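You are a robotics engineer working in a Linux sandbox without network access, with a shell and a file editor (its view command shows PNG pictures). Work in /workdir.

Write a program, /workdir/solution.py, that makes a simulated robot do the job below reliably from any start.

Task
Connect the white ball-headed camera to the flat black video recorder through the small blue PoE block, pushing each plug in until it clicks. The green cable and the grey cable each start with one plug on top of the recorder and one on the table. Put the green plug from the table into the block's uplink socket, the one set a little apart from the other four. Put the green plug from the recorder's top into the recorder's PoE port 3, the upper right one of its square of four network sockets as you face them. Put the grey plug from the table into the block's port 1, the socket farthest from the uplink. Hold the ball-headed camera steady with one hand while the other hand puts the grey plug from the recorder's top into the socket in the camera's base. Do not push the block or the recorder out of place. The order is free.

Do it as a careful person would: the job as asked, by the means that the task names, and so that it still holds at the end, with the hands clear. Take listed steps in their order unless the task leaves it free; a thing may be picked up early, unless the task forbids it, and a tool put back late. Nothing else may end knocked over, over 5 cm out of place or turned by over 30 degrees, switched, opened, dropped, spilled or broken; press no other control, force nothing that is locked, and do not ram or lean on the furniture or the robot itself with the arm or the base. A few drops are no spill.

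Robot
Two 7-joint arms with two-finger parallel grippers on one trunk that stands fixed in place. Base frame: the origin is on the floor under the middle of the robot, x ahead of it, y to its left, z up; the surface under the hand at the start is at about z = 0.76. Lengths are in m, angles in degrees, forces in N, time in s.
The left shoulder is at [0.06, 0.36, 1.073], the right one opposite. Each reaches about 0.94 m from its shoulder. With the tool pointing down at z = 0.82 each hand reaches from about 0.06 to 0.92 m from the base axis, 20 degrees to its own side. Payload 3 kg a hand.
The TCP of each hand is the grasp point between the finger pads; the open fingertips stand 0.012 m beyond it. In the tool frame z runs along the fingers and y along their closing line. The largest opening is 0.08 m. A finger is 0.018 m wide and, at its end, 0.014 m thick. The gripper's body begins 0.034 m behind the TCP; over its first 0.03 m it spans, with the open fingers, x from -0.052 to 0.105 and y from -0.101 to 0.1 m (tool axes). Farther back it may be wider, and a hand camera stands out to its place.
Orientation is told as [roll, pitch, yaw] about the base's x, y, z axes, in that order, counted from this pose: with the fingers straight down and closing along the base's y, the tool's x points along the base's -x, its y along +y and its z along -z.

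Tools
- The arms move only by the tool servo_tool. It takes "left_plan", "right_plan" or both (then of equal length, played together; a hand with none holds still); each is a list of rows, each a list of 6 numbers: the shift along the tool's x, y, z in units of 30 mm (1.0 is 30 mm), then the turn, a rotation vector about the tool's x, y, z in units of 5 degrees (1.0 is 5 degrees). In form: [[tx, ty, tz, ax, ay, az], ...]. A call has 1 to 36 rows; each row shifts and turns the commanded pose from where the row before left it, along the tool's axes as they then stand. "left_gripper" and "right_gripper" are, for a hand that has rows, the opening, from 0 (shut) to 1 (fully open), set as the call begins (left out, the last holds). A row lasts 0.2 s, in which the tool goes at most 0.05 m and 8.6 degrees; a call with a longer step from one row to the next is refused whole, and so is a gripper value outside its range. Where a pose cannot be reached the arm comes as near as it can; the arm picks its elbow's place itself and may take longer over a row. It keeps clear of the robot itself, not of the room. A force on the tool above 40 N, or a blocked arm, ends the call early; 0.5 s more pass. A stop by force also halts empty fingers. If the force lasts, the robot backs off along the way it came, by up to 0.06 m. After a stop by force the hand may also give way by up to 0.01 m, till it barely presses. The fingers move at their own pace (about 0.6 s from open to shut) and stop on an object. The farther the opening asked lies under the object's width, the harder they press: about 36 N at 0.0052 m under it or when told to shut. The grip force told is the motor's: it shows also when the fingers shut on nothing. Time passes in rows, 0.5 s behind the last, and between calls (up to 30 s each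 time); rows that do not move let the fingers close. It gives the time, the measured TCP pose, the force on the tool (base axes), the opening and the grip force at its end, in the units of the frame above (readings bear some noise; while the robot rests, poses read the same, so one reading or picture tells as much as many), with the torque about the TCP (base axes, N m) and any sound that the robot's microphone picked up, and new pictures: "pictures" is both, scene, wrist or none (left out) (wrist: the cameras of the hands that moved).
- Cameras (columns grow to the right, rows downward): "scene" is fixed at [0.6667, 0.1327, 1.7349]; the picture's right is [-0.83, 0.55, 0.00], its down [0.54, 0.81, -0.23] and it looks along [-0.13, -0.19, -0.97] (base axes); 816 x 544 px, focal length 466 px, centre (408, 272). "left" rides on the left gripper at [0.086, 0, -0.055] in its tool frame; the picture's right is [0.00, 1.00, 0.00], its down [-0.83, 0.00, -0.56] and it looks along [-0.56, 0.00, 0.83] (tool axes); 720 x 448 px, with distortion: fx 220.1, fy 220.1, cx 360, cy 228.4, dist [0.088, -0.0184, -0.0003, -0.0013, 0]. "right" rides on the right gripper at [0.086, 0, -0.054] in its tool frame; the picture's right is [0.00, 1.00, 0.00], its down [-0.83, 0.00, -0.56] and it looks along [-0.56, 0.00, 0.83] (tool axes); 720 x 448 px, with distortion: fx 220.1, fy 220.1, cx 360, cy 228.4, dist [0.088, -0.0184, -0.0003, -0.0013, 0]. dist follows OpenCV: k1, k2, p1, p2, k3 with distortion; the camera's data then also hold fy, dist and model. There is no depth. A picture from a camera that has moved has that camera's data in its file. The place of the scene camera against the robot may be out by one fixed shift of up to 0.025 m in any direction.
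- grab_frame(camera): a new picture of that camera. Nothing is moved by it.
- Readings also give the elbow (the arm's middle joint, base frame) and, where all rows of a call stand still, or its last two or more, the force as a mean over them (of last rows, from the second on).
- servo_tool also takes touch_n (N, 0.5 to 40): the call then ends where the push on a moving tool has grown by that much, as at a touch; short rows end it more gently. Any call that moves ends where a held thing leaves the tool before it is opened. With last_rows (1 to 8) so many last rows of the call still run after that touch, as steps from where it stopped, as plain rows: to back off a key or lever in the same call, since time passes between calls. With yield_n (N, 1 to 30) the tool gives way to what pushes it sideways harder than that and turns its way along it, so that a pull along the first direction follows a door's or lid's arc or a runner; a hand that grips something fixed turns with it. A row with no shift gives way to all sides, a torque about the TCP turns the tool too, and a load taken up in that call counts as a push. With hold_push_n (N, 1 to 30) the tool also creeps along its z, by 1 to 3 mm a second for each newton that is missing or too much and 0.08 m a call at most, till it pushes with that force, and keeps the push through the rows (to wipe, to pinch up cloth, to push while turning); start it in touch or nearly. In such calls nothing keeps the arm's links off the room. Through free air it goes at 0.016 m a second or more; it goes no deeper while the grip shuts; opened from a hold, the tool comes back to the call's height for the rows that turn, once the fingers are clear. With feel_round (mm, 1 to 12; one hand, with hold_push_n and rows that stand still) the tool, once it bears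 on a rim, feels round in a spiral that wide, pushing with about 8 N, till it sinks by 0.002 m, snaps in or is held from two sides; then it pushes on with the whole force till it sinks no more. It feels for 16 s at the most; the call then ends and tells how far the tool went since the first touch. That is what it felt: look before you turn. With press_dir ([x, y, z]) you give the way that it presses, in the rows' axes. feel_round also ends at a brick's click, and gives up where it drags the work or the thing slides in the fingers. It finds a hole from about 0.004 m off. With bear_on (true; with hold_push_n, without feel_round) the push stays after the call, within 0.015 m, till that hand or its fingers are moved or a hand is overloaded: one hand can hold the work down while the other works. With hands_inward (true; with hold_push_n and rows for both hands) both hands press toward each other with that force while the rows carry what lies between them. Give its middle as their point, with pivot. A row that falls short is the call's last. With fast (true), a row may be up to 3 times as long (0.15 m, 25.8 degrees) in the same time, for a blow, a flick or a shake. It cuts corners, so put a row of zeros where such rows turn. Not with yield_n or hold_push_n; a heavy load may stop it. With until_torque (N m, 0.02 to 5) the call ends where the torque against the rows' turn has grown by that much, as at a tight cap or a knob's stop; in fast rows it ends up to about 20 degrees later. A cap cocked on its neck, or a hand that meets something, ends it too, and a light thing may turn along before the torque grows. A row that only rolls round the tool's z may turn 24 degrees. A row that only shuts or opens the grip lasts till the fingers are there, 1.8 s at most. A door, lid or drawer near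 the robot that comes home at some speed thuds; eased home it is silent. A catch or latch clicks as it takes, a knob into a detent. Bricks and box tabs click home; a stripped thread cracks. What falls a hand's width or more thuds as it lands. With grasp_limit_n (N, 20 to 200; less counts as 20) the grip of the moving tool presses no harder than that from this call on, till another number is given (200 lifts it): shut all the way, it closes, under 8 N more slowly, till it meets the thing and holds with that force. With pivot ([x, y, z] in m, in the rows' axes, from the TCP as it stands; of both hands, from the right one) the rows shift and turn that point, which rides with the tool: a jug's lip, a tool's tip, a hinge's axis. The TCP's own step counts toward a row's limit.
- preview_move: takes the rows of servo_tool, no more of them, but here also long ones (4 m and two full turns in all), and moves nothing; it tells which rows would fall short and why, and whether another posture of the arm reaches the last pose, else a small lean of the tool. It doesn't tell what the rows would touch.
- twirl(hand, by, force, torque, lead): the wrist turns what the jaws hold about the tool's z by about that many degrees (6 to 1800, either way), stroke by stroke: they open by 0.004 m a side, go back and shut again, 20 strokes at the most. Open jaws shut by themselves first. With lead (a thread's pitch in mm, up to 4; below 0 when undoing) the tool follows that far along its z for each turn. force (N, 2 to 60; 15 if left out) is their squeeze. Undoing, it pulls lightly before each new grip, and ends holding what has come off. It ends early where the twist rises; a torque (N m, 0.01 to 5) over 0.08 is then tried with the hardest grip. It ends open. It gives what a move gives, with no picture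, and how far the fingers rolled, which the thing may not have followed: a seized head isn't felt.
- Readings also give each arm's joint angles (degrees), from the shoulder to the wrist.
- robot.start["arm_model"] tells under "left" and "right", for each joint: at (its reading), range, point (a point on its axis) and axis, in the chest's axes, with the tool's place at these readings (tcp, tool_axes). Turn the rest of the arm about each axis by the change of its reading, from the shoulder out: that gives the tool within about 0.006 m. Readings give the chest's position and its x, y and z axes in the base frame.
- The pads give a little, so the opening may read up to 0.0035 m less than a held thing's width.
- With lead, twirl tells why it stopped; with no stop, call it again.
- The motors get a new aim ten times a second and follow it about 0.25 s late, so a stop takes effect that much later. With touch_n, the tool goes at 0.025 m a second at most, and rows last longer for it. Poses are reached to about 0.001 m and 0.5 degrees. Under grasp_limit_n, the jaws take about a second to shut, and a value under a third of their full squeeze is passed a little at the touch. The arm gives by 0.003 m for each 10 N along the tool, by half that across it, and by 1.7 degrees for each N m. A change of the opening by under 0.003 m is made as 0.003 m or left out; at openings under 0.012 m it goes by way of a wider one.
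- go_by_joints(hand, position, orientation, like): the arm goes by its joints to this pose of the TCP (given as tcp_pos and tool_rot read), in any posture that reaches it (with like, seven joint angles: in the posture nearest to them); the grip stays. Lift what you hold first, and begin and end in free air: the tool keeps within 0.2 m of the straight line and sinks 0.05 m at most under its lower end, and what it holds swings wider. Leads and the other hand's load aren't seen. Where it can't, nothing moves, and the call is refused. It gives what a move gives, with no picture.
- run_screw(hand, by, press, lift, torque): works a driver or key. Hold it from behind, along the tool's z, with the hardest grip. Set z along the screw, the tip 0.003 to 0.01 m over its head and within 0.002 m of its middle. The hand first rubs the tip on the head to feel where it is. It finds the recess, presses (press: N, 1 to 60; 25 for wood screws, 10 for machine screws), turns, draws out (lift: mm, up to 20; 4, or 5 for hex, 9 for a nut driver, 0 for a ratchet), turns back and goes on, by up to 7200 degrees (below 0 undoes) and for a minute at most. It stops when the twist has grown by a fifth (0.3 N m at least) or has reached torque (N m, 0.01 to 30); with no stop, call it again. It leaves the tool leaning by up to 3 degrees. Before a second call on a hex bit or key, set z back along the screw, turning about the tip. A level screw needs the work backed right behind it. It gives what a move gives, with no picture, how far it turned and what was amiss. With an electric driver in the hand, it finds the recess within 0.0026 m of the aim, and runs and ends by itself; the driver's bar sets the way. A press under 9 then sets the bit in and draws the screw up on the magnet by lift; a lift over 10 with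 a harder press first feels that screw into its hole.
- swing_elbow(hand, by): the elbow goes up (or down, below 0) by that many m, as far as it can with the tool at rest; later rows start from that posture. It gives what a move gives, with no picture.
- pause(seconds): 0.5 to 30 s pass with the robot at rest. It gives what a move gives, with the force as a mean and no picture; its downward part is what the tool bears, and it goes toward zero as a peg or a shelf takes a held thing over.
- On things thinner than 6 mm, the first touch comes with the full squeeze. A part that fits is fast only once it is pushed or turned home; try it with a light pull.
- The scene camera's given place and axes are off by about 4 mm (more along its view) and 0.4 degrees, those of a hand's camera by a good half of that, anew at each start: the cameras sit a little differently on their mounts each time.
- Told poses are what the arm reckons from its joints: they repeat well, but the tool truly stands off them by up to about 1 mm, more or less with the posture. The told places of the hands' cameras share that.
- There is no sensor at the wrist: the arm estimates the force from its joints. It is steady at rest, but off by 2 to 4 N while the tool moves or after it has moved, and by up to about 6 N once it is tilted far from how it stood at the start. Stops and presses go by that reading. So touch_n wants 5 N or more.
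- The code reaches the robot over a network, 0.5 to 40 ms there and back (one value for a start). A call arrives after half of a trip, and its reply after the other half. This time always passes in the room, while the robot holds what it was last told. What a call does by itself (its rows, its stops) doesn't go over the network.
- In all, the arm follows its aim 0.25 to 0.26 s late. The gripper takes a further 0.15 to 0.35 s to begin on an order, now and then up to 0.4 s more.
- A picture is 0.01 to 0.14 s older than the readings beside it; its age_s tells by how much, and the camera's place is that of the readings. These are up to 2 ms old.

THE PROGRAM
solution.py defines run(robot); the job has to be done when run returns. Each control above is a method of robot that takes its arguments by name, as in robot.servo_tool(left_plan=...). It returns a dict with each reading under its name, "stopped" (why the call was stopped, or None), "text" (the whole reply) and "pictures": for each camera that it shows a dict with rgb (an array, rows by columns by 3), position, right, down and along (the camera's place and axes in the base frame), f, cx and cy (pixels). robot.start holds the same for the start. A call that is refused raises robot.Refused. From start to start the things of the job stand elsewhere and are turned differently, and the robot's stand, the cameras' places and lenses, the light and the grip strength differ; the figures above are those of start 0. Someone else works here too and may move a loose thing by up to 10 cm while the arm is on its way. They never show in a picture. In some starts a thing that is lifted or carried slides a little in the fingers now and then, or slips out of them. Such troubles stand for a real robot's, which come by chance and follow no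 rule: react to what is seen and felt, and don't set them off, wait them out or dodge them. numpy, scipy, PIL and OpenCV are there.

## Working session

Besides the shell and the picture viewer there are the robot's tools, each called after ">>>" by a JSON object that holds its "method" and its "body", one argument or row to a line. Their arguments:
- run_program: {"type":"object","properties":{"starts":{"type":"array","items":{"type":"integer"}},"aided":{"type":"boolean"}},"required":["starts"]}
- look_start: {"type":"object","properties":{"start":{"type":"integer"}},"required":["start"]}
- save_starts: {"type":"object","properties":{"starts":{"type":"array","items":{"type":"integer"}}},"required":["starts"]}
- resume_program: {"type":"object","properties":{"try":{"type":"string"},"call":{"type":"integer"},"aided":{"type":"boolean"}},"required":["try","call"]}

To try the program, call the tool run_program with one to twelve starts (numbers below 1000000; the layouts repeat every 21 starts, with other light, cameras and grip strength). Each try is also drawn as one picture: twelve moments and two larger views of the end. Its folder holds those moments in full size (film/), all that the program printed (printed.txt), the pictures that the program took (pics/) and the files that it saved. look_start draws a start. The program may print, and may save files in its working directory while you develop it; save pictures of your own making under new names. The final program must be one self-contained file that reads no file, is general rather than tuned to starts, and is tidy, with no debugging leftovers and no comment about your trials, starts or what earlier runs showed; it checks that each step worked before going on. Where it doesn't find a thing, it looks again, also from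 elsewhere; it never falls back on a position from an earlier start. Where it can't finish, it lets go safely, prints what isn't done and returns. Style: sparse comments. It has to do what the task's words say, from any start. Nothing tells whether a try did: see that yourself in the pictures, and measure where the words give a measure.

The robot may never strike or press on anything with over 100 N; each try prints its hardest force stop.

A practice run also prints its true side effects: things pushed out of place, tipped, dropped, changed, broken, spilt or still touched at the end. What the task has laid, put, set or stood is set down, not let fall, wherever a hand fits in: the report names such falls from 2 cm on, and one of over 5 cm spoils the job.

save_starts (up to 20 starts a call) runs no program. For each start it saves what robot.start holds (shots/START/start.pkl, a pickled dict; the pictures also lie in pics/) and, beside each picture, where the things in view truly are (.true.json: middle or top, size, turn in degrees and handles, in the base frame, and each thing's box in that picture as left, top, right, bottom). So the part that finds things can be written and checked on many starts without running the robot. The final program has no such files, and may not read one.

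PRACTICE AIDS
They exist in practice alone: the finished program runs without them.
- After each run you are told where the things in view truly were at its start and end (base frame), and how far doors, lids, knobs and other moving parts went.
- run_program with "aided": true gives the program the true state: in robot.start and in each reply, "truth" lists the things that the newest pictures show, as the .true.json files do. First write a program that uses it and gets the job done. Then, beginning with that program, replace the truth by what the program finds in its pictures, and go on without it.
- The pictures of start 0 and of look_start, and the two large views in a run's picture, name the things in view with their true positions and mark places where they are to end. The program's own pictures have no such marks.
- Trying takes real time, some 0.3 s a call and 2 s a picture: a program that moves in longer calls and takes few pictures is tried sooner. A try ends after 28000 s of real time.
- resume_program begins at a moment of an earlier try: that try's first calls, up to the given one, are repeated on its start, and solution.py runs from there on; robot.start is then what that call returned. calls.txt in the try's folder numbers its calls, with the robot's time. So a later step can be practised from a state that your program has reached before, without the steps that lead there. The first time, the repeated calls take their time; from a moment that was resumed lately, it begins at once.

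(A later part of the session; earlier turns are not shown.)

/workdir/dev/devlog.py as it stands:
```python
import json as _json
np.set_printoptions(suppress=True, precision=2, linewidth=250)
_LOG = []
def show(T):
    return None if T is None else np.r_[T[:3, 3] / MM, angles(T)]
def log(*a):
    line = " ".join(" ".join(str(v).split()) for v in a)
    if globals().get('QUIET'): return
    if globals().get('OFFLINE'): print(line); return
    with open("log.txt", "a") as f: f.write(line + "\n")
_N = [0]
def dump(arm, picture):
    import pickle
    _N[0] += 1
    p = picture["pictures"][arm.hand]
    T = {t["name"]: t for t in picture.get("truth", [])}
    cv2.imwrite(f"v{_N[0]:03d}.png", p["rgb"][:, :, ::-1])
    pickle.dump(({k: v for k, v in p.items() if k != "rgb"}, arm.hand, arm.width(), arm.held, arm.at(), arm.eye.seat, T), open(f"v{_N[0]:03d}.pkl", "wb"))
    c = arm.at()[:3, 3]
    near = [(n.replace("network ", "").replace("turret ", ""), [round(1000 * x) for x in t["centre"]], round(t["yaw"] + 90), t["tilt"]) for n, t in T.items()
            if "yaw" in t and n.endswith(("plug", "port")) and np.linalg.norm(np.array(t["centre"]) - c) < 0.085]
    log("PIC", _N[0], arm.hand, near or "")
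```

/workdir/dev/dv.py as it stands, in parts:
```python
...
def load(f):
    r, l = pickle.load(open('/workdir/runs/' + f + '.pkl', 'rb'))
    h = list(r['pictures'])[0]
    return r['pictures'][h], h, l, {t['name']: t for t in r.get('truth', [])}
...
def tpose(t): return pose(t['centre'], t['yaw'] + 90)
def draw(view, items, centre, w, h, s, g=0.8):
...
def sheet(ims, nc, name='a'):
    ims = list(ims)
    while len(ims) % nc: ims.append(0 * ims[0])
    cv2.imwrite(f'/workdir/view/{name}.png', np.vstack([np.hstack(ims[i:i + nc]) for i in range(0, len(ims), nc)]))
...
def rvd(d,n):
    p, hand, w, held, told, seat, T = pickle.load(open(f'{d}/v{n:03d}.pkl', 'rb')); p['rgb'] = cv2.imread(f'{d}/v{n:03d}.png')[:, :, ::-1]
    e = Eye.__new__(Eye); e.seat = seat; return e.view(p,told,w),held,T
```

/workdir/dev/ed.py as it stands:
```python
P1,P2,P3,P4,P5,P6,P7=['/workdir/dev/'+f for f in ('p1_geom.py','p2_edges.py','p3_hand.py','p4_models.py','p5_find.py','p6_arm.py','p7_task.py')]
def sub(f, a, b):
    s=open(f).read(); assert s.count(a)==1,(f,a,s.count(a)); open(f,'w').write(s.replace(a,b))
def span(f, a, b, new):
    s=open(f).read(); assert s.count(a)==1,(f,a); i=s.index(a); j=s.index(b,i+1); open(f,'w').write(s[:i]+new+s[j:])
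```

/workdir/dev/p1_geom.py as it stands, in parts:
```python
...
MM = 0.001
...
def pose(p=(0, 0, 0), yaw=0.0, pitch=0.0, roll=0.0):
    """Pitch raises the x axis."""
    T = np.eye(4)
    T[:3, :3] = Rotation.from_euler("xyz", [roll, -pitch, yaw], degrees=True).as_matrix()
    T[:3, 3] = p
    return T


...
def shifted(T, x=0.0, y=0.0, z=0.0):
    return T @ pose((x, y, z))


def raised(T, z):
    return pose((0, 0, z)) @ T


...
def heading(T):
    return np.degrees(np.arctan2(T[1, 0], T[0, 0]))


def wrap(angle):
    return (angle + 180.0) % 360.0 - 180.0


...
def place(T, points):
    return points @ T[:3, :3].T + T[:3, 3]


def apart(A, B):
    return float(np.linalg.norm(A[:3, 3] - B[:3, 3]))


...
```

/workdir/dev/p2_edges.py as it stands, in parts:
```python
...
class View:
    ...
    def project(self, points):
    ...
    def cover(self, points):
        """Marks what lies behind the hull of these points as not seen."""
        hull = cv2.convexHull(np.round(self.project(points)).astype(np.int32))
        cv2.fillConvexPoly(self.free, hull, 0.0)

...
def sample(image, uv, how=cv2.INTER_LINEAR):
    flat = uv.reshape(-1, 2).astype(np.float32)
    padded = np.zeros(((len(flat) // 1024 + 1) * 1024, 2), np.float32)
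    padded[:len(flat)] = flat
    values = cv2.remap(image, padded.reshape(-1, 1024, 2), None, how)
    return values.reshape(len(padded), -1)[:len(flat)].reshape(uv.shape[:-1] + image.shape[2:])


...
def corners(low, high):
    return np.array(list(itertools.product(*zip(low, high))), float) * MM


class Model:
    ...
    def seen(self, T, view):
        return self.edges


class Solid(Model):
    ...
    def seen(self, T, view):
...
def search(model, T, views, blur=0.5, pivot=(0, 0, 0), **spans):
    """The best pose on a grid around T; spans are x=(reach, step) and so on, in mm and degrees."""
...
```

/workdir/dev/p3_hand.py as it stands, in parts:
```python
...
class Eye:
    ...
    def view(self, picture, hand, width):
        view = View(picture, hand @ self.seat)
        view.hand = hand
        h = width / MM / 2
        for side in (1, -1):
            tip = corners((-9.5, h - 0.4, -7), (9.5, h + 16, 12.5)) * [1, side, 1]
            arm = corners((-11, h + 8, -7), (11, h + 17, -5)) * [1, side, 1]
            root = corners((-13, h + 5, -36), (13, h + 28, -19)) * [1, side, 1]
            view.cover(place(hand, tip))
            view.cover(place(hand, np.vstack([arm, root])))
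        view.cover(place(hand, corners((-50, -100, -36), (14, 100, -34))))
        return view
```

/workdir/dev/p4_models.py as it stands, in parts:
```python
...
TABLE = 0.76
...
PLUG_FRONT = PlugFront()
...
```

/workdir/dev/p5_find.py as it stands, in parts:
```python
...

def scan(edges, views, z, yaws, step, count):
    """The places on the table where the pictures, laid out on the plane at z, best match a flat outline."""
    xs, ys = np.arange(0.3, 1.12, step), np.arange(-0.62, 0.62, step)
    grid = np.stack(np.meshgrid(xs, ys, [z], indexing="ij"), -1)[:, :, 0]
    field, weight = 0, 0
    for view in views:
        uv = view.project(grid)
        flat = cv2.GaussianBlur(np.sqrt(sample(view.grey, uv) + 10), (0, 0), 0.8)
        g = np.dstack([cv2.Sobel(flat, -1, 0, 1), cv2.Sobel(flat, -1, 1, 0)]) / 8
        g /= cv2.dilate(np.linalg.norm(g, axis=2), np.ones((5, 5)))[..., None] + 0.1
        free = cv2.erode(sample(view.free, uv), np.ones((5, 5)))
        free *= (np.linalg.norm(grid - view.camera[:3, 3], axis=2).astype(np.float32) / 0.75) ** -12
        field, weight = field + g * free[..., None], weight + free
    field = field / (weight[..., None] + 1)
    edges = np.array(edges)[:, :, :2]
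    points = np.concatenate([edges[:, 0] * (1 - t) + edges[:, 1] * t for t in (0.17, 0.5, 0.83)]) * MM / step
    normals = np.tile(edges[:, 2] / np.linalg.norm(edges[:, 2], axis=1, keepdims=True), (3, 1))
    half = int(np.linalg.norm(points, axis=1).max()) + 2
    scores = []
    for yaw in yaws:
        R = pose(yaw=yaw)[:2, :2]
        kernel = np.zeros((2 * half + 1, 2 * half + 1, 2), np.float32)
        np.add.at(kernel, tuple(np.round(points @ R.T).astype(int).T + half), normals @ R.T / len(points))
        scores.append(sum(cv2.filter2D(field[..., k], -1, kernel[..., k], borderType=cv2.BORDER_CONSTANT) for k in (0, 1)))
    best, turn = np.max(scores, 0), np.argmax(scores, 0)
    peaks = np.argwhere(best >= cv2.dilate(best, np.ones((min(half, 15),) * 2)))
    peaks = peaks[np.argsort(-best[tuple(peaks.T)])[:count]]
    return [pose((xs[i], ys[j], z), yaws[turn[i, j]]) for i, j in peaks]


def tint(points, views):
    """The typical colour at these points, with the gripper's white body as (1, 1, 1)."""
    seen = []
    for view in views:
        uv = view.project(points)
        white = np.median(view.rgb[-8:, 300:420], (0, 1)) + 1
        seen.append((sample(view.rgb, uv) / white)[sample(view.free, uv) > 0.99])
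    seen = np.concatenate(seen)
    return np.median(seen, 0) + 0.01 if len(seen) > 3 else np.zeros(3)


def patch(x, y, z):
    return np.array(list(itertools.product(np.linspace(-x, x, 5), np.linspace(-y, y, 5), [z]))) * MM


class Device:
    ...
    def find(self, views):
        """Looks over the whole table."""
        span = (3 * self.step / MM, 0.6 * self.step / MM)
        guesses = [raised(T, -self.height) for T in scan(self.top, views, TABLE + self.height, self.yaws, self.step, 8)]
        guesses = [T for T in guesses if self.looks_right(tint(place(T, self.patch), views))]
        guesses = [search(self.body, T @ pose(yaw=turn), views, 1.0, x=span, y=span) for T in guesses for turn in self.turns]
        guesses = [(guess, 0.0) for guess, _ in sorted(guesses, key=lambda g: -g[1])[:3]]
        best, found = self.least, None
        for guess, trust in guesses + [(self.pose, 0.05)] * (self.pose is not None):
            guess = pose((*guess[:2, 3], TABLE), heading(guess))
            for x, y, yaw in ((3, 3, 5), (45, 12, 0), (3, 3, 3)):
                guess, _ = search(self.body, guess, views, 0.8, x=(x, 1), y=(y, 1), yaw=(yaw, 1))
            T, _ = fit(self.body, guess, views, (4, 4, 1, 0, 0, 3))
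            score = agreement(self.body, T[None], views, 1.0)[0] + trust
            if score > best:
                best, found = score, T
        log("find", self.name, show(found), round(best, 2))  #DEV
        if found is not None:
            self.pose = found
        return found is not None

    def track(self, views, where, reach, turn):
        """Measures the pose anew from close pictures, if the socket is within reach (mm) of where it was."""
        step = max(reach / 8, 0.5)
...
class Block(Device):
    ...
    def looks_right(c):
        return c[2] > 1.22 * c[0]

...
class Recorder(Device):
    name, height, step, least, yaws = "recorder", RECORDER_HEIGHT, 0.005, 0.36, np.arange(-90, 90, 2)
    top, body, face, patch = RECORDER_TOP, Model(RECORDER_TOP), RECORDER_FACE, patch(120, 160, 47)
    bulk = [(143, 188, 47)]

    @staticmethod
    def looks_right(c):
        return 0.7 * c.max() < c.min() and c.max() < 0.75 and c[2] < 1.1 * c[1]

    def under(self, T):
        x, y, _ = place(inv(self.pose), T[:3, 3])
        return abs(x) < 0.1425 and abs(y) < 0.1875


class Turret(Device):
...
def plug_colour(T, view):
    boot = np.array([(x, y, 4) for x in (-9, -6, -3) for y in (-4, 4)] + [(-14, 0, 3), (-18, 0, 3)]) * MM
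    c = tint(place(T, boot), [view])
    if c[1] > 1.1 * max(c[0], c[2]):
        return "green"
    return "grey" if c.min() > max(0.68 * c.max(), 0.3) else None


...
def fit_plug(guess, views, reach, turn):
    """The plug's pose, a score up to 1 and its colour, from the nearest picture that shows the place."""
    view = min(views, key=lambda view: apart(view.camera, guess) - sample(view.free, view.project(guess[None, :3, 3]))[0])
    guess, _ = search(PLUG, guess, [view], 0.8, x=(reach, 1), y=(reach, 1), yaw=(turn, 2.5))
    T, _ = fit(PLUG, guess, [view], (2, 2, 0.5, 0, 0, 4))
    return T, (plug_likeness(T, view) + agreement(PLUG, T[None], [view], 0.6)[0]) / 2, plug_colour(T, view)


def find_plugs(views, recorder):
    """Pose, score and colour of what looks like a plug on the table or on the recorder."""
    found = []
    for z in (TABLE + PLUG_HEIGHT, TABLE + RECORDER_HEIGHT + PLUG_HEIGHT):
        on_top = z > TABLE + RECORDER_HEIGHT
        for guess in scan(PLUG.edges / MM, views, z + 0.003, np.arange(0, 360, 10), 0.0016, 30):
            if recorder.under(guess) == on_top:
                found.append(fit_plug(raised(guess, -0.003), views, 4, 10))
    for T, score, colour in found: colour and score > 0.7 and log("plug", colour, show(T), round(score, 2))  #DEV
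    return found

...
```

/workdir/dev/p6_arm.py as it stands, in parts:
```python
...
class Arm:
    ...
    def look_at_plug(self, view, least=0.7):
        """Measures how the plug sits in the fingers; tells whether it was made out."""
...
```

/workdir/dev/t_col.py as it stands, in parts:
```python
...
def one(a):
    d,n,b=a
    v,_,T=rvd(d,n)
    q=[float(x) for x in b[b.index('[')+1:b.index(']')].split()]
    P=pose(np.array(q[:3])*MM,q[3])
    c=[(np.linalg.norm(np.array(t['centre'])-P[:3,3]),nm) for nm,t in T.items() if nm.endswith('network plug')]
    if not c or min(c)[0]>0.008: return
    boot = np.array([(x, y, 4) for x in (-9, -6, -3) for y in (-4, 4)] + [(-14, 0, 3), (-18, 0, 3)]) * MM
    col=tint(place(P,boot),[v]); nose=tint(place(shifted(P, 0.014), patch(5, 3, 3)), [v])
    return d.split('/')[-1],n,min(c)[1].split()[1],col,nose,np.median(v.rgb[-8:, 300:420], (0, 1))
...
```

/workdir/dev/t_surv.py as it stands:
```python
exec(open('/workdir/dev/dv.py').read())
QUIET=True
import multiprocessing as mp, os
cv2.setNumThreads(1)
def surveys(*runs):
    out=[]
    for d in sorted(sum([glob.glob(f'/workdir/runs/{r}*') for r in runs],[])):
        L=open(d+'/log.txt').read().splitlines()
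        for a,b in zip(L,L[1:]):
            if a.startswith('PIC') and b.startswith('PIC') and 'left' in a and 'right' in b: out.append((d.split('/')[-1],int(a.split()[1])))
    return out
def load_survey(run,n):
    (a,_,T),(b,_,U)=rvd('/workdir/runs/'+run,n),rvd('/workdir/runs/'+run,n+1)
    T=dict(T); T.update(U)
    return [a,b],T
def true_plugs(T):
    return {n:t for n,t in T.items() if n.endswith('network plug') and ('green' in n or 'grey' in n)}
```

```bash
cd /workdir; ls runs/024_start16/pics | head -5; python3 - <<'E'
import cv2,glob,numpy as np
np.set_printoptions(precision=2,suppress=True)
for d in sorted(glob.glob('runs/02[24]*')):
    o=[]
    for f in [d+'/pics/000_left.png',d+'/v001.png',d+'/v003.png',d+'/pics/000_right.png',d+'/v002.png']:
        im=cv2.imread(f)
        if im is None: o.append(None); continue
        w=np.median(im[-8:,300:420,::-1],(0,1)); o.append(f'{w[0]:4.0f} {w[1]/w[0]:.2f} {w[2]/w[0]:.2f} |')
    print(d[5:].ljust(12),*o)
E
```

```text
000_left.json
000_left.png
000_right.json
000_right.png
000_scene.json
022_start33   107 0.95 0.86 |  117 0.97 0.89 |   88 0.95 0.84 |  125 1.02 0.91 |  184 1.03 1.00 |
022_start42   163 0.96 0.87 |  183 0.97 0.90 |  179 0.97 0.88 |  166 1.01 0.89 |  218 1.01 0.94 |
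022_start53   133 0.95 0.87 |  176 0.97 0.93 |  128 0.95 0.86 |  142 1.01 1.02 |  211 1.02 1.06 |
022_start55   115 0.97 0.83 |  140 0.98 0.87 |  104 0.98 0.84 |  141 1.05 0.97 |  183 1.06 1.02 |
022_start58   197 0.96 0.82 |  192 0.96 0.82 |  162 0.97 0.86 |  189 0.95 0.85 |  245 0.96 0.89 |
022_start60   145 0.97 0.86 |  178 0.98 0.89 |  162 0.99 0.89 |  202 0.97 0.84 |  185 0.97 0.85 |
022_start62   143 0.88 0.73 |  175 0.89 0.77 |  144 0.89 0.75 |  170 0.94 0.84 |  233 0.96 0.89 |
022_start67   132 0.90 0.77 |  157 0.92 0.79 |  126 0.91 0.75 |  147 0.90 0.76 |  199 0.92 0.81 |
022_start70   146 1.05 1.05 |  146 1.05 1.04 |  121 1.04 1.01 |  130 1.01 0.98 |  169 1.02 1.02 |
022_start71   151 0.93 0.77 |  204 0.94 0.83 |  170 0.94 0.81 |  146 0.94 0.79 |  248 0.96 0.85 |
024_start12   121 0.90 0.76 |  143 0.92 0.79 |  100 0.90 0.74 |  124 0.95 0.83 |  174 0.98 0.91 |
024_start16   229 0.94 0.80 |  213 0.94 0.80 |  194 0.95 0.84 |  152 0.96 0.85 |  189 0.97 0.88 |
024_start3    101 0.92 0.76 |  135 0.93 0.80 |   96 0.92 0.75 |  131 0.89 0.75 |  204 0.91 0.81 |
024_start42   163 0.96 0.87 |  183 0.97 0.89 |  179 0.97 0.88 |  166 1.01 0.89 |  219 1.01 0.94 |
024_start9    121 0.94 0.82 |  145 0.95 0.85 |  106 0.94 0.79 |  132 0.97 0.87 |  193 0.99 0.95 |
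```

View /workdir/runs/024_start16/v013.png

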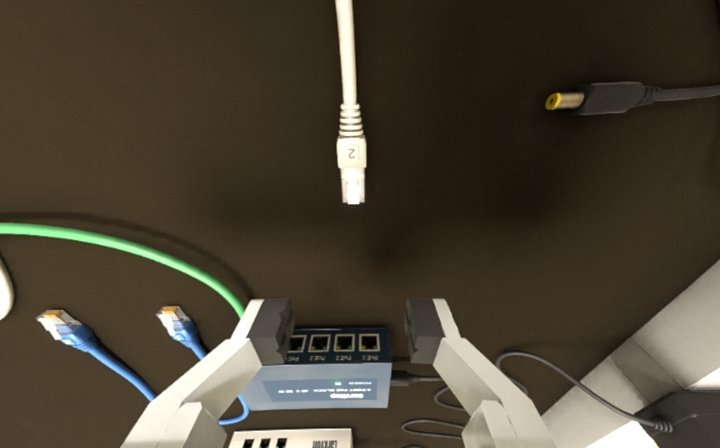

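```bash
cd /workdir; cat > dev/t_w.py <<'E'
exec(open('/workdir/dev/t_surv.py').read())
ims=[]
for run,n in (('024_start16',1),('024_start16',13),('022_start70',2),('022_start62',7)):
    v,_,T=rvd('/workdir/runs/'+run,n)
    p=pickle.load(open(f'/workdir/runs/{run}/v{n:03d}.pkl','rb')); h=p[2]/MM/2
    pts=np.array([(9.5,s*(h+y),z) for s in (1,-1) for y,z in ((12,0),(12,4),(14,-9),(16,-12),(18,-15),(20,-18))])*MM
    uv=v.project(place(v.hand,pts)); im=v.rgb[:,:,::-1].astype(np.uint8).copy()
    print(sample(v.rgb,uv).round())
    for u in uv: cv2.circle(im,tuple(u.round().astype(int)),1,(0,0,255),-1)
    ims.append(im)
sheet(ims,2)
E
python3 dev/t_w.py | head -26
```

```text
[[228. 224. 210.]
 [223. 217. 203.]
 [226. 220. 204.]
 [223. 216. 201.]
 [226. 220. 203.]
 [224. 219. 203.]
 [255. 255. 254.]
 [254. 254. 253.]
 [254. 254. 254.]
 [255. 255. 254.]
 [255. 255. 255.]
 [254. 255. 255.]]
[[214. 208. 190.]
 [205. 198. 180.]
 [220. 213. 195.]
 [219. 212. 194.]
 [215. 208. 190.]
 [214. 206. 187.]
 [255. 255. 251.]
 [255. 255. 242.]
 [255. 255. 246.]
 [255. 255. 243.]
 [255. 253. 240.]
 [254. 254. 241.]]
[[186. 194. 196.]
 [181. 189. 191.]
```

View /workdir/view/a.png

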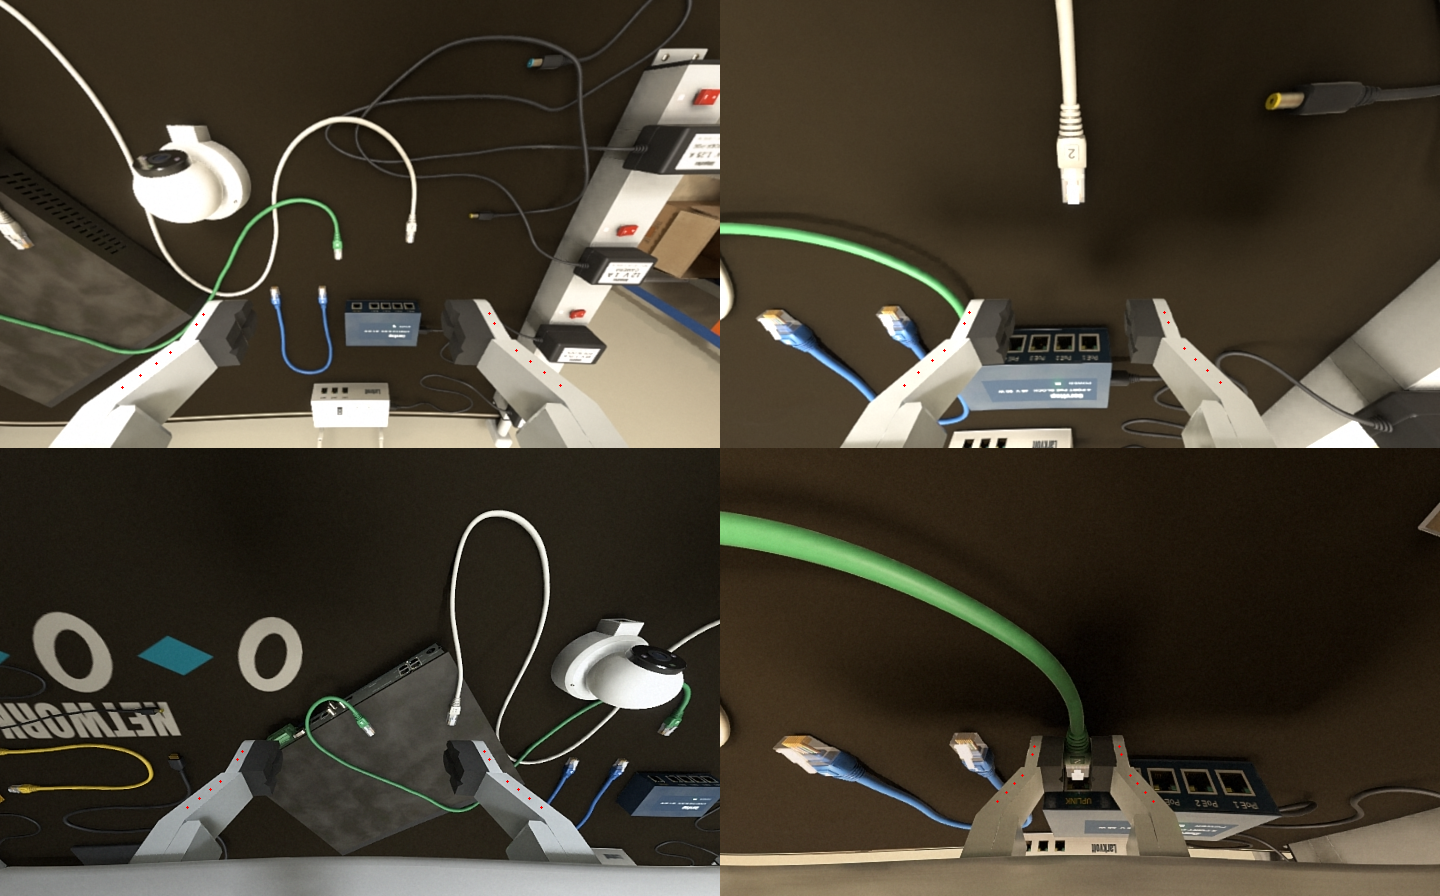

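```bash
cd /workdir; cp dev/p*.py dev/bak/; python3 - <<'E'
exec(open('/workdir/dev/ed.py').read())
sub(P3,"""        view.cover(place(hand, corners((-50, -100, -36), (14, 100, -34))))
""","""        view.cover(place(hand, corners((-50, -100, -36), (14, 100, -34))))
        links = np.array([(9.5, side * (h + y), z) for side in (1, -1) for y, z in ((12, 0), (12, 4), (16, -12), (18, -15))]) * MM
        view.white = sample(view.rgb, view.project(place(hand, links))).mean(0) + 1
""")
sub(P5,"""with the gripper's white body as (1, 1, 1).""","""with the white of the fingers as (1, 1, 1).""")
sub(P5,"""        white = np.median(view.rgb[-8:, 300:420], (0, 1)) + 1
        seen.append((sample(view.rgb, uv) / white)""","""        seen.append((sample(view.rgb, uv) / view.white)""")
E
cat > dev/t_col2.py <<'E'
exec(open('/workdir/dev/t_surv.py').read())
boot = np.array([(x, y, 4) for x in (-9, -6, -3) for y in (-4, 4)] + [(-14, 0, 3), (-18, 0, 3)]) * MM
def lines(run,n):
    L=open(f'/workdir/runs/{run}/log.txt').read().splitlines()
    i=[k for k,l in enumerate(L) if l.startswith(f'PIC {n+1} ')][0]+1; o=[]
    while i<len(L) and L[i].startswith(('find','plug')): o.append(L[i]); i+=1
    return o
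def P(b):
    q=[float(x) for x in b[b.index('[')+1:b.index(']')].split()]; return pose(np.array(q[:3])*MM,q[3])
def one(a):
    run,n=a; views,T=load_survey(run,n); out=[]
    for l in lines(run,n):
        if '[' not in l: continue
        Q=P(l)
        if l.startswith('find'):
            D={'PoE':Block,'recorder':Recorder,'camera':Turret}[l.split()[1]]
            out.append((D.name,run,n,tint(place(Q,D.patch),views)))
    for nm,t in T.items():
        if nm.endswith('network plug') and abs(t['tilt']-90)<8:
            Q=tpose(t)
            v=min(views, key=lambda view: apart(view.camera, Q) - sample(view.free, view.project(Q[None, :3, 3]))[0])
            Q,s,c=fit_plug(Q,[v],3,5)
            if s>0.7: out.append((nm.split()[1] if 'first' in nm or 'second' in nm else nm,run,n,tint(place(Q,boot),[v]),tint(place(shifted(Q, 0.014), patch(5, 3, 3)), [v])))
    return out
S=surveys(*sys.argv[1:])[::2]
with mp.Pool(2) as p: R=sum(p.map(one,S),[])
pickle.dump(R,open('/tmp/col.pkl','wb'))
for k in sorted({r[0] for r in R}):
    C=np.array([r[3] for r in R if r[0]==k]); q=lambda x:np.percentile(x,[0,2,50,98,100]).round(2)
    print(k,len(C),'min',q(C.min(1)),'max',q(C.max(1)),'min/max',q(C.min(1)/C.max(1)),'b/r',q(C[:,2]/C[:,0]),'b/g',q(C[:,2]/C[:,1]),'g/max',q(C[:,1]/C[:,[0,2]].max(1)))
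    if len([r for r in R if r[0]==k][0])>4: N=np.array([r[4] for r in R if r[0]==k]); print('   nose g/r',q(N[:,1]/N[:,0]))
E
python3 dev/t_col2.py 018 019 02; python3 dev/t_col.py 018 019 02 | cut -c1-110
```

```text
PoE block 245 min [0.3  0.32 0.42 0.56 0.58] max [0.37 0.42 0.55 0.75 0.87] min/max [0.67 0.7  0.76 0.82 0.86] b/r [1.17 1.21 1.31 1.43 1.49] b/g [1.06 1.1  1.16 1.22 1.26] g/max [0.8  0.82 0.87 0.91 0.94]
blue 33 min [0.35 0.38 0.47 0.54 0.54] max [0.66 0.7  0.9  0.98 0.98] min/max [0.48 0.48 0.52 0.58 0.58] b/r [1.72 1.72 1.91 2.06 2.1 ] b/g [1.33 1.33 1.39 1.46 1.47] g/max [0.68 0.69 0.72 0.75 0.75]
   nose g/r [0.98 0.98 1.   1.02 1.02]
camera 238 min [0.   0.81 1.   1.13 1.32] max [0.   0.91 1.04 1.18 1.34] min/max [nan nan nan nan nan] b/r [nan nan nan nan nan] b/g [nan nan nan nan nan] g/max [nan nan nan nan nan]
green 173 min [0.37 0.38 0.5  0.65 0.73] max [0.57 0.58 0.77 0.95 0.98] min/max [0.6  0.61 0.65 0.71 0.75] b/r [1.   1.02 1.08 1.12 1.17] b/g [0.63 0.66 0.7  0.76 0.77] g/max [1.29 1.31 1.42 1.52 1.58]
   nose g/r [0.95 0.96 1.   1.15 1.2 ]
grey 309 min [0.74 0.8  1.02 1.24 1.39] max [0.86 0.92 1.07 1.32 1.41] min/max [0.84 0.86 0.94 0.99 1.  ] b/r [0.84 0.86 0.94 1.07 1.1 ] b/g [0.89 0.91 0.96 1.05 1.07] g/max [0.94 0.95 0.98 1.01 1.04]
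   nose g/r [0.92 0.95 0.98 1.02 1.03]
recorder 245 min [0.21 0.21 0.28 0.38 0.44] max [0.26 0.27 0.35 0.49 0.54] min/max [0.7  0.73 0.78 0.82 0.83] b/r [0.7  0.73 0.78 0.82 0.83] b/g [0.78 0.81 0.85 0.88 0.9 ] g/max [0.88 0.88 0.92 0.94 0.95]
183
019_start8 52 grey [0.85 0.8  0.72] [1.1  1.07 1.08] [149. 140. 119.]
019_start8 58 grey [0.85 0.8  0.73] [1.1  1.08 1.08] [149. 140. 119.]
019_start8 55 grey [0.86 0.82 0.74] [1.11 1.08 1.11] [155. 146. 125.]
020_start8 35 grey [0.86 0.81 0.74] [1.18 1.19 1.29] [170. 160. 140.]
021_start1 49 grey [0.89 0.86 0.77] [1.3  1.32 1.39] [166. 155. 134.]
019_start8 49 grey [0.93 0.87 0.79] [1.22 1.27 1.4 ] [149. 140. 120.]
022_start55 28 grey [0.95 0.9  0.82] [1.59 1.55 1.59] [96. 91. 76.]
019_start8 46 grey [0.96 0.9  0.83] [1.24 1.28 1.4 ] [140. 131. 111.]
024_start42 43 grey [1.01 0.97 0.88] [1.1  1.07 1.07] [150. 151. 136.]
023_start42 70 grey [1.   0.97 0.88] [1.13 1.11 1.1 ] [152. 153. 137.]
023_start42 60 grey [1.03 0.98 0.9 ] [1.16 1.12 1.13] [154. 155. 138.]
023_start42 65 grey [1.05 0.99 0.91] [1.17 1.14 1.15] [156. 157. 140.]

019_start8 52 grey [0.85 0.8  0.72] [1.1  1.07 1.08] [149. 140. 119.]
019_start8 49 grey [0.93 0.87 0.79] [1.22 1.27 1.4 ] [149. 140. 120.]
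019_start8 58 grey [0.85 0.8  0.73] [1.1  1.08 1.08] [149. 140. 119.]
019_start8 55 grey [0.86 0.82 0.74] [1.11 1.08 1.11] [155. 146. 125.]
021_start1 49 grey [0.89 0.86 0.77] [1.3  1.32 1.39] [166. 155. 134.]
020_start8 35 grey [0.86 0.81 0.74] [1.18 1.19 1.29] [170. 160. 140.]
019_start8 46 grey [0.96 0.9  0.83] [1.24 1.28 1.4 ] [140. 131. 111.]
020_start15 13 grey [1.08 1.02 0.94] [1.74 1.71 1.79] [112. 104.  89.]

019_start8 39 green [0.91 1.32 1.11] [1.51 1.53 1.81] [161. 155. 129.]
020_start8 31 green [0.83 1.24 1.  ] [1.4  1.48 1.55] [162. 155. 127.]
019_start14 53 green [0.56 0.9  0.68] [1.38 1.45 1.5 ] [57. 50. 39.]
022_start70 3 green [0.5  0.76 0.57] [1.79 1.67 1.68] [121. 126. 122.]
020_start12 28 green [0.61 0.98 0.73] [1.32 1.29 1.33] [91. 87. 75.]/workdir/dev/t_col2.py:30: RuntimeWarning: invalid value encountered in divide
  print(k,len(C),'min',q(C.min(1)),'max',q(C.max(1)),'min/max',q(C.min(1)/C.max(1)),'b/r',q(C[:,2]/C[:,0]),'b/g',q(C[:,2]/C[:,1]),'g/max',q(C[:,1]/C[:,[0,2]].max(1)))
```

```bash
cd /workdir; python3 - <<'E'
exec(open('/workdir/dev/ed.py').read())
sub(P5,"return c[2] > 1.22 * c[0]","return c[2] > 1.08 * c[0]")
sub(P5,"return 0.7 * c.max() < c.min() and c.max() < 0.75 and c[2] < 1.1 * c[1]","return 0.6 * c.max() < c.min() and c.max() < 0.7 and c[2] < c[0]")
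sub(P5,"""c.min() > max(0.68 * c.max(), 0.3)""","""c.min() > max(0.7 * c.max(), 0.45)""")
E
cat dev/t_a.py
```

```text
exec(open('/workdir/dev/t_surv.py').read())
def logged(run,name):
    P=[[float(x) for x in re.search(r'\[([^\]]*)\]',l).group(1).split()] for l in open('/workdir/runs/'+run+'/log.txt') if l.startswith('find '+name+' [')]
    p=np.median(P,0); return pose(p[:3]*MM,p[3])
def one(a):
    views,TT=load_survey(*a); out=[]
    for D in (Block(),Recorder(),Turret()):
        T=logged(a[0],D.name)
        G=scan(D.top, views, TABLE + D.height, D.yaws, D.step, 40)
        r=[i for i,g in enumerate(G) if np.linalg.norm((g-T)[:2,3])<0.014 and (D.name=='camera' or abs(wrap(heading(g)-heading(T)))<6)]
        out.append(r[0] if r else 99)
    return a,out,views[0].hand[:3,3]
if __name__=='__main__':
    S=surveys('016','017','019','020')[::2]
    with mp.Pool(2) as p: R=p.map(one,S)
    A=np.array([r[1] for r in R]); print(len(A),np.percentile(A,[50,90,97,100],axis=0).T)
    for r in R:
        if max(r[1])>3: print(r)
```

```bash
cd /workdir; python3 - <<'E'
exec(open('/workdir/dev/ed.py').read())
sub(P5,"def scan(edges, views, z, yaws, step, count):","def scan(edges, views, z, yaws, step, count, POWER=12):")
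sub(P5,"/ 0.75) ** -12","/ 0.75) ** -POWER")
E
cat > dev/t_a.py <<'E'
exec(open('/workdir/dev/t_surv.py').read())
def logged(run,name):
    P=[[float(x) for x in re.search(r'\[([^\]]*)\]',l).group(1).split()] for l in open('/workdir/runs/'+run+'/log.txt') if l.startswith('find '+name+' [')]
    p=np.median(P,0); return pose(p[:3]*MM,p[3])
PW=(0,4,12)
def one(a):
    views,TT=load_survey(*a); out=[]
    for D in (Block(),Recorder(),Turret()):
      T=logged(a[0],D.name)
      for pw in PW:
        G=scan(D.top, views, TABLE + D.height, D.yaws, D.step, 40, pw)
        G=[g for g in G if D.looks_right(tint(place(raised(g,-D.height), D.patch), views))]
        r=[i for i,g in enumerate(G) if np.linalg.norm((g-T)[:2,3])<(0.04 if D.name=='recorder' else 0.014) and (D.name=='camera' or abs(wrap(heading(g)-heading(T)))<6)]
        out.append(r[0] if r else 99)
    return a,out,views[0].hand[:3,3]
if __name__=='__main__':
    S=surveys('016','017','018','019','020','022','024'); S=[s for s in S if s[1]==1]+[s for s in S if s[1]>1][::9]
    with mp.Pool(2) as p: R=p.map(one,S)
    A=np.array([r[1] for r in R]); print(len(A),np.percentile(A,[50,90,97,100],axis=0).T)
    for r in R:
        if max(r[1])>3: print(r)
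E
time python3 dev/t_a.py
```

```text
92 [[ 0.    0.    0.   99.  ]
 [ 0.    0.    0.   99.  ]
 [ 0.    0.    0.   99.  ]
 [ 0.    0.    0.27  1.  ]
 [ 0.    0.    3.    4.  ]
 [ 0.    0.    6.54  8.  ]
 [ 0.    1.    1.   99.  ]
 [ 0.    1.    1.   99.  ]
 [ 0.    1.    1.   99.  ]]
(('017_start33', 1), [0, 0, 0, 1, 4, 8, 1, 1, 1], array([0.62, 0.21, 1.  ]))
(('022_start33', 1), [0, 0, 0, 1, 3, 8, 1, 1, 1], array([0.62, 0.21, 1.  ]))
(('024_start42', 1), [99, 99, 99, 0, 0, 0, 0, 0, 0], array([0.62, 0.21, 1.  ]))
(('017_start33', 27), [0, 0, 0, 1, 4, 8, 1, 1, 0], array([0.62, 0.21, 1.  ]))
(('017_start33', 81), [0, 0, 0, 0, 3, 6, 1, 1, 1], array([0.62, 0.21, 1.  ]))
(('019_start1', 78), [0, 0, 0, 0, 0, 0, 99, 99, 99], array([0.72, 0.33, 0.95]))
real	2m45.835s
user	5m9.411s
sys	0m6.937s
```

```bash
cd /workdir; python3 - <<'E'
exec(open('/workdir/dev/ed.py').read())
sub(P5,"def scan(edges, views, z, yaws, step, count, POWER=12):","def scan(edges, views, z, yaws, step, count, favour_near=0):")
sub(P5,"/ 0.75) ** -POWER","/ 0.75) ** -favour_near")
sub(P5,"0.0016, 30):","0.0016, 30, favour_near=12):")
sub(P5,"self.yaws, self.step, 8)]","self.yaws, self.step, 12)]")
sub(P5,"""    return found

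def trace_cord""","""    return found


def trace_cord""")
E
cp dev/p6_arm.py /tmp/p6_old.py
time python3 dev/t_held.py 018 019 021 022 023 024 | cut -c1-150
```

```text
674 ok 0.9376854599406528
0 11 34 old 1.08 2.14 new 1.22 2.11 dz -0.03
11 14 60 old 0.79 1.58 new 0.17 0.65 dz 0.07
14 17 131 old 0.09 1.45 new 0.2 0.53 dz 0.04
17 40 407 old -0.0 2.31 new 0.14 0.93 dz 0.05
('018_start6', 6, 1, 19, -1) [-0.08 -2.77 -1.45]
('019_start10', 45, 0, 7, 0) [-0.13 -0.13  0.  ]
('019_start10', 56, 1, 1, -2) [ 0.01 -4.11 -1.45]
('019_start10', 65, 0, 8, -1) [-0.24 -0.24  0.  ]
('019_start14', 46, 0, 3, 1) [0.01 0.01 0.  ]
('019_start2', 47, 0, 10, -3) [-0. -0.  0.]
('019_start2', 55, 0, 10, -4) [-0. -0.  0.]
('019_start4', 21, 0, 10, 0) [0.73 0.73 0.  ]
('019_start4', 37, 0, 10, -2) [0. 0. 0.]
('021_start12', 5, 0, 10, -1) [0.23 0.23 0.  ]
('021_start12', 36, 0, 22, 10) [-0. -0.  0.]
('021_start9', 41, 1, 33, -8) [ 0.   -1.9   4.14]
('022_start33', 5, 0, 10, -1) [0.74 0.74 0.  ]
('022_start33', 6, 0, 10, -2) [0.34 0.34 0.  ]
('022_start42', 35, 0, 35, 0) [0. 0. 0.]
('022_start67', 4, 0, 6, 1) [-0. -0.  0.]
('023_start1', 51, 1, 18, 6) [-0.    3.58  2.7 ]
('023_start12', 5, 0, 11, 1) [0.2 0.2 0. ]
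('023_start14', 40, 0, 13, -5) [-0. -0.  0.]
('023_start15', 41, 1, 16, -7) [-0.   -3.17 -0.06]
('024_start12', 6, 1, 22, 15) [15.68 11.18 -2.42]
('024_start12', 32, 0, 14, 3) [3.49 3.49 0.  ]
('024_start12', 51, 0, 16, 2) [3.41 3.41 0.  ]
('024_start12', 70, 0, 15, -4) [-0. -0.  0.]
('024_start12', 75, 0, 14, 3) [3.9 3.9 0. ]
('024_start16', 49, 0, 13, -5) [0. 0. 0.]
('024_start3', 44, 0, 16, -5) [0. 0. 0.]
('024_start3', 50, 0, 15, -4) [-0. -0.  0.]
('024_start42', 15, 1, 24, 12) [0.02 4.23 0.52]
('024_start42', 16, 1, 25, 8) [-0.07  0.04  0.06]
('024_start42', 24, 1, 7, -8) [ -0.17 -18.21  -8.82]
('024_start42', 25, 0, 7, -15) [-0.11 -0.11  0.  ]
('024_start42', 40, 1, 21, -1) [-0.    3.83  6.74]
real	0m20.506s
user	0m36.973s
sys	0m2.862s
```

```bash
cd /workdir; cat > dev/t_d.py <<'E'
exec(open('/workdir/dev/dv.py').read())
QUIET=True
class A: GRIP_POINT=Arm.GRIP_POINT; hide_plug=lambda s,v:None
ims=[]
for a in sys.argv[1:]:
    run,n=a.split(':'); n=int(n)
    v,held,T=rvd('/workdir/runs/'+run,n)
    P=v.hand@held
    dist,nm,t=min([(np.linalg.norm(np.array(t['centre'])-P[:3,3]),nm,t) for nm,t in T.items() if nm.endswith('network plug')],key=lambda x:x[0])
    s=A(); s.held=held; ok=Arm.look_at_plug(s,v,0.0); Q=v.hand@s.held
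    print(a,t['centre'],t['tilt']-90,'before',show(P),'est',show(Q))
    c=v.project(place(P,np.array([[0.008,0,0]])))[0]
    ims.append(np.hstack([draw(v,[],c,44,60,6),draw(v,[(PLUG_FRONT,Q,(0,0,255))],c,44,60,6)]))
sheet(ims,3)
E
python3 dev/t_d.py 024_start42:14 024_start42:15 024_start42:16 024_start12:6 024_start12:32 024_start12:70 024_start3:44 024_start16:49 022_start67:4
```

```text
024_start42:14 [0.691, 0.24, 0.765] -1 before [689.9  240.61 764.08   0.1   -0.    -0.  ] est [689.9  240.32 764.37   0.03   0.02  -0.  ]
024_start42:15 [0.787, 0.224, 0.81] 12 before [786.7  224.   813.27  -0.07   0.02  -0.  ] est [786.84 224.41 812.14  -0.11   4.23   0.  ]
024_start42:16 [0.787, 0.274, 0.811] 8 before [787.38 274.75 813.15  -0.07  -0.07   0.18] est [787.37 274.77 813.16  -0.09   0.04   0.18]
024_start12:6 [0.889, 0.233, 0.809] 15 before [888.45 232.84 808.83  -0.24  15.68  -0.35] est [888.64 232.52 808.13  -0.23  11.18  -0.35]
024_start12:32 [0.888, 0.182, 0.814] 3 before [889.01 182.35 813.27  -0.29   3.49   0.27] est [889.01 182.34 813.26  -0.31   3.48   0.27]
024_start12:70 [0.603, -0.014, 0.767] -4 before [603.62 -14.17 765.09  48.53  -0.     0.  ] est [603.08 -13.28 767.99  48.61  -4.03   0.  ]
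024_start3:44 [0.58, -0.023, 0.767] -5 before [580.31 -23.47 765.1   25.74   0.     0.  ] est [580.75 -23.83 767.2   25.75  -3.53   0.  ]
024_start16:49 [0.53, -0.019, 0.767] -5 before [529.46 -19.86 765.17  37.89   0.     0.  ] est [529.18 -19.27 766.35  37.92  -3.72   0.  ]
022_start67:4 [0.82, 0.18, 0.765] 1 before [819.23 180.56 764.64   0.37  -0.    -0.  ] est [819.23 180.47 764.35   0.33   1.47   0.  ]
```

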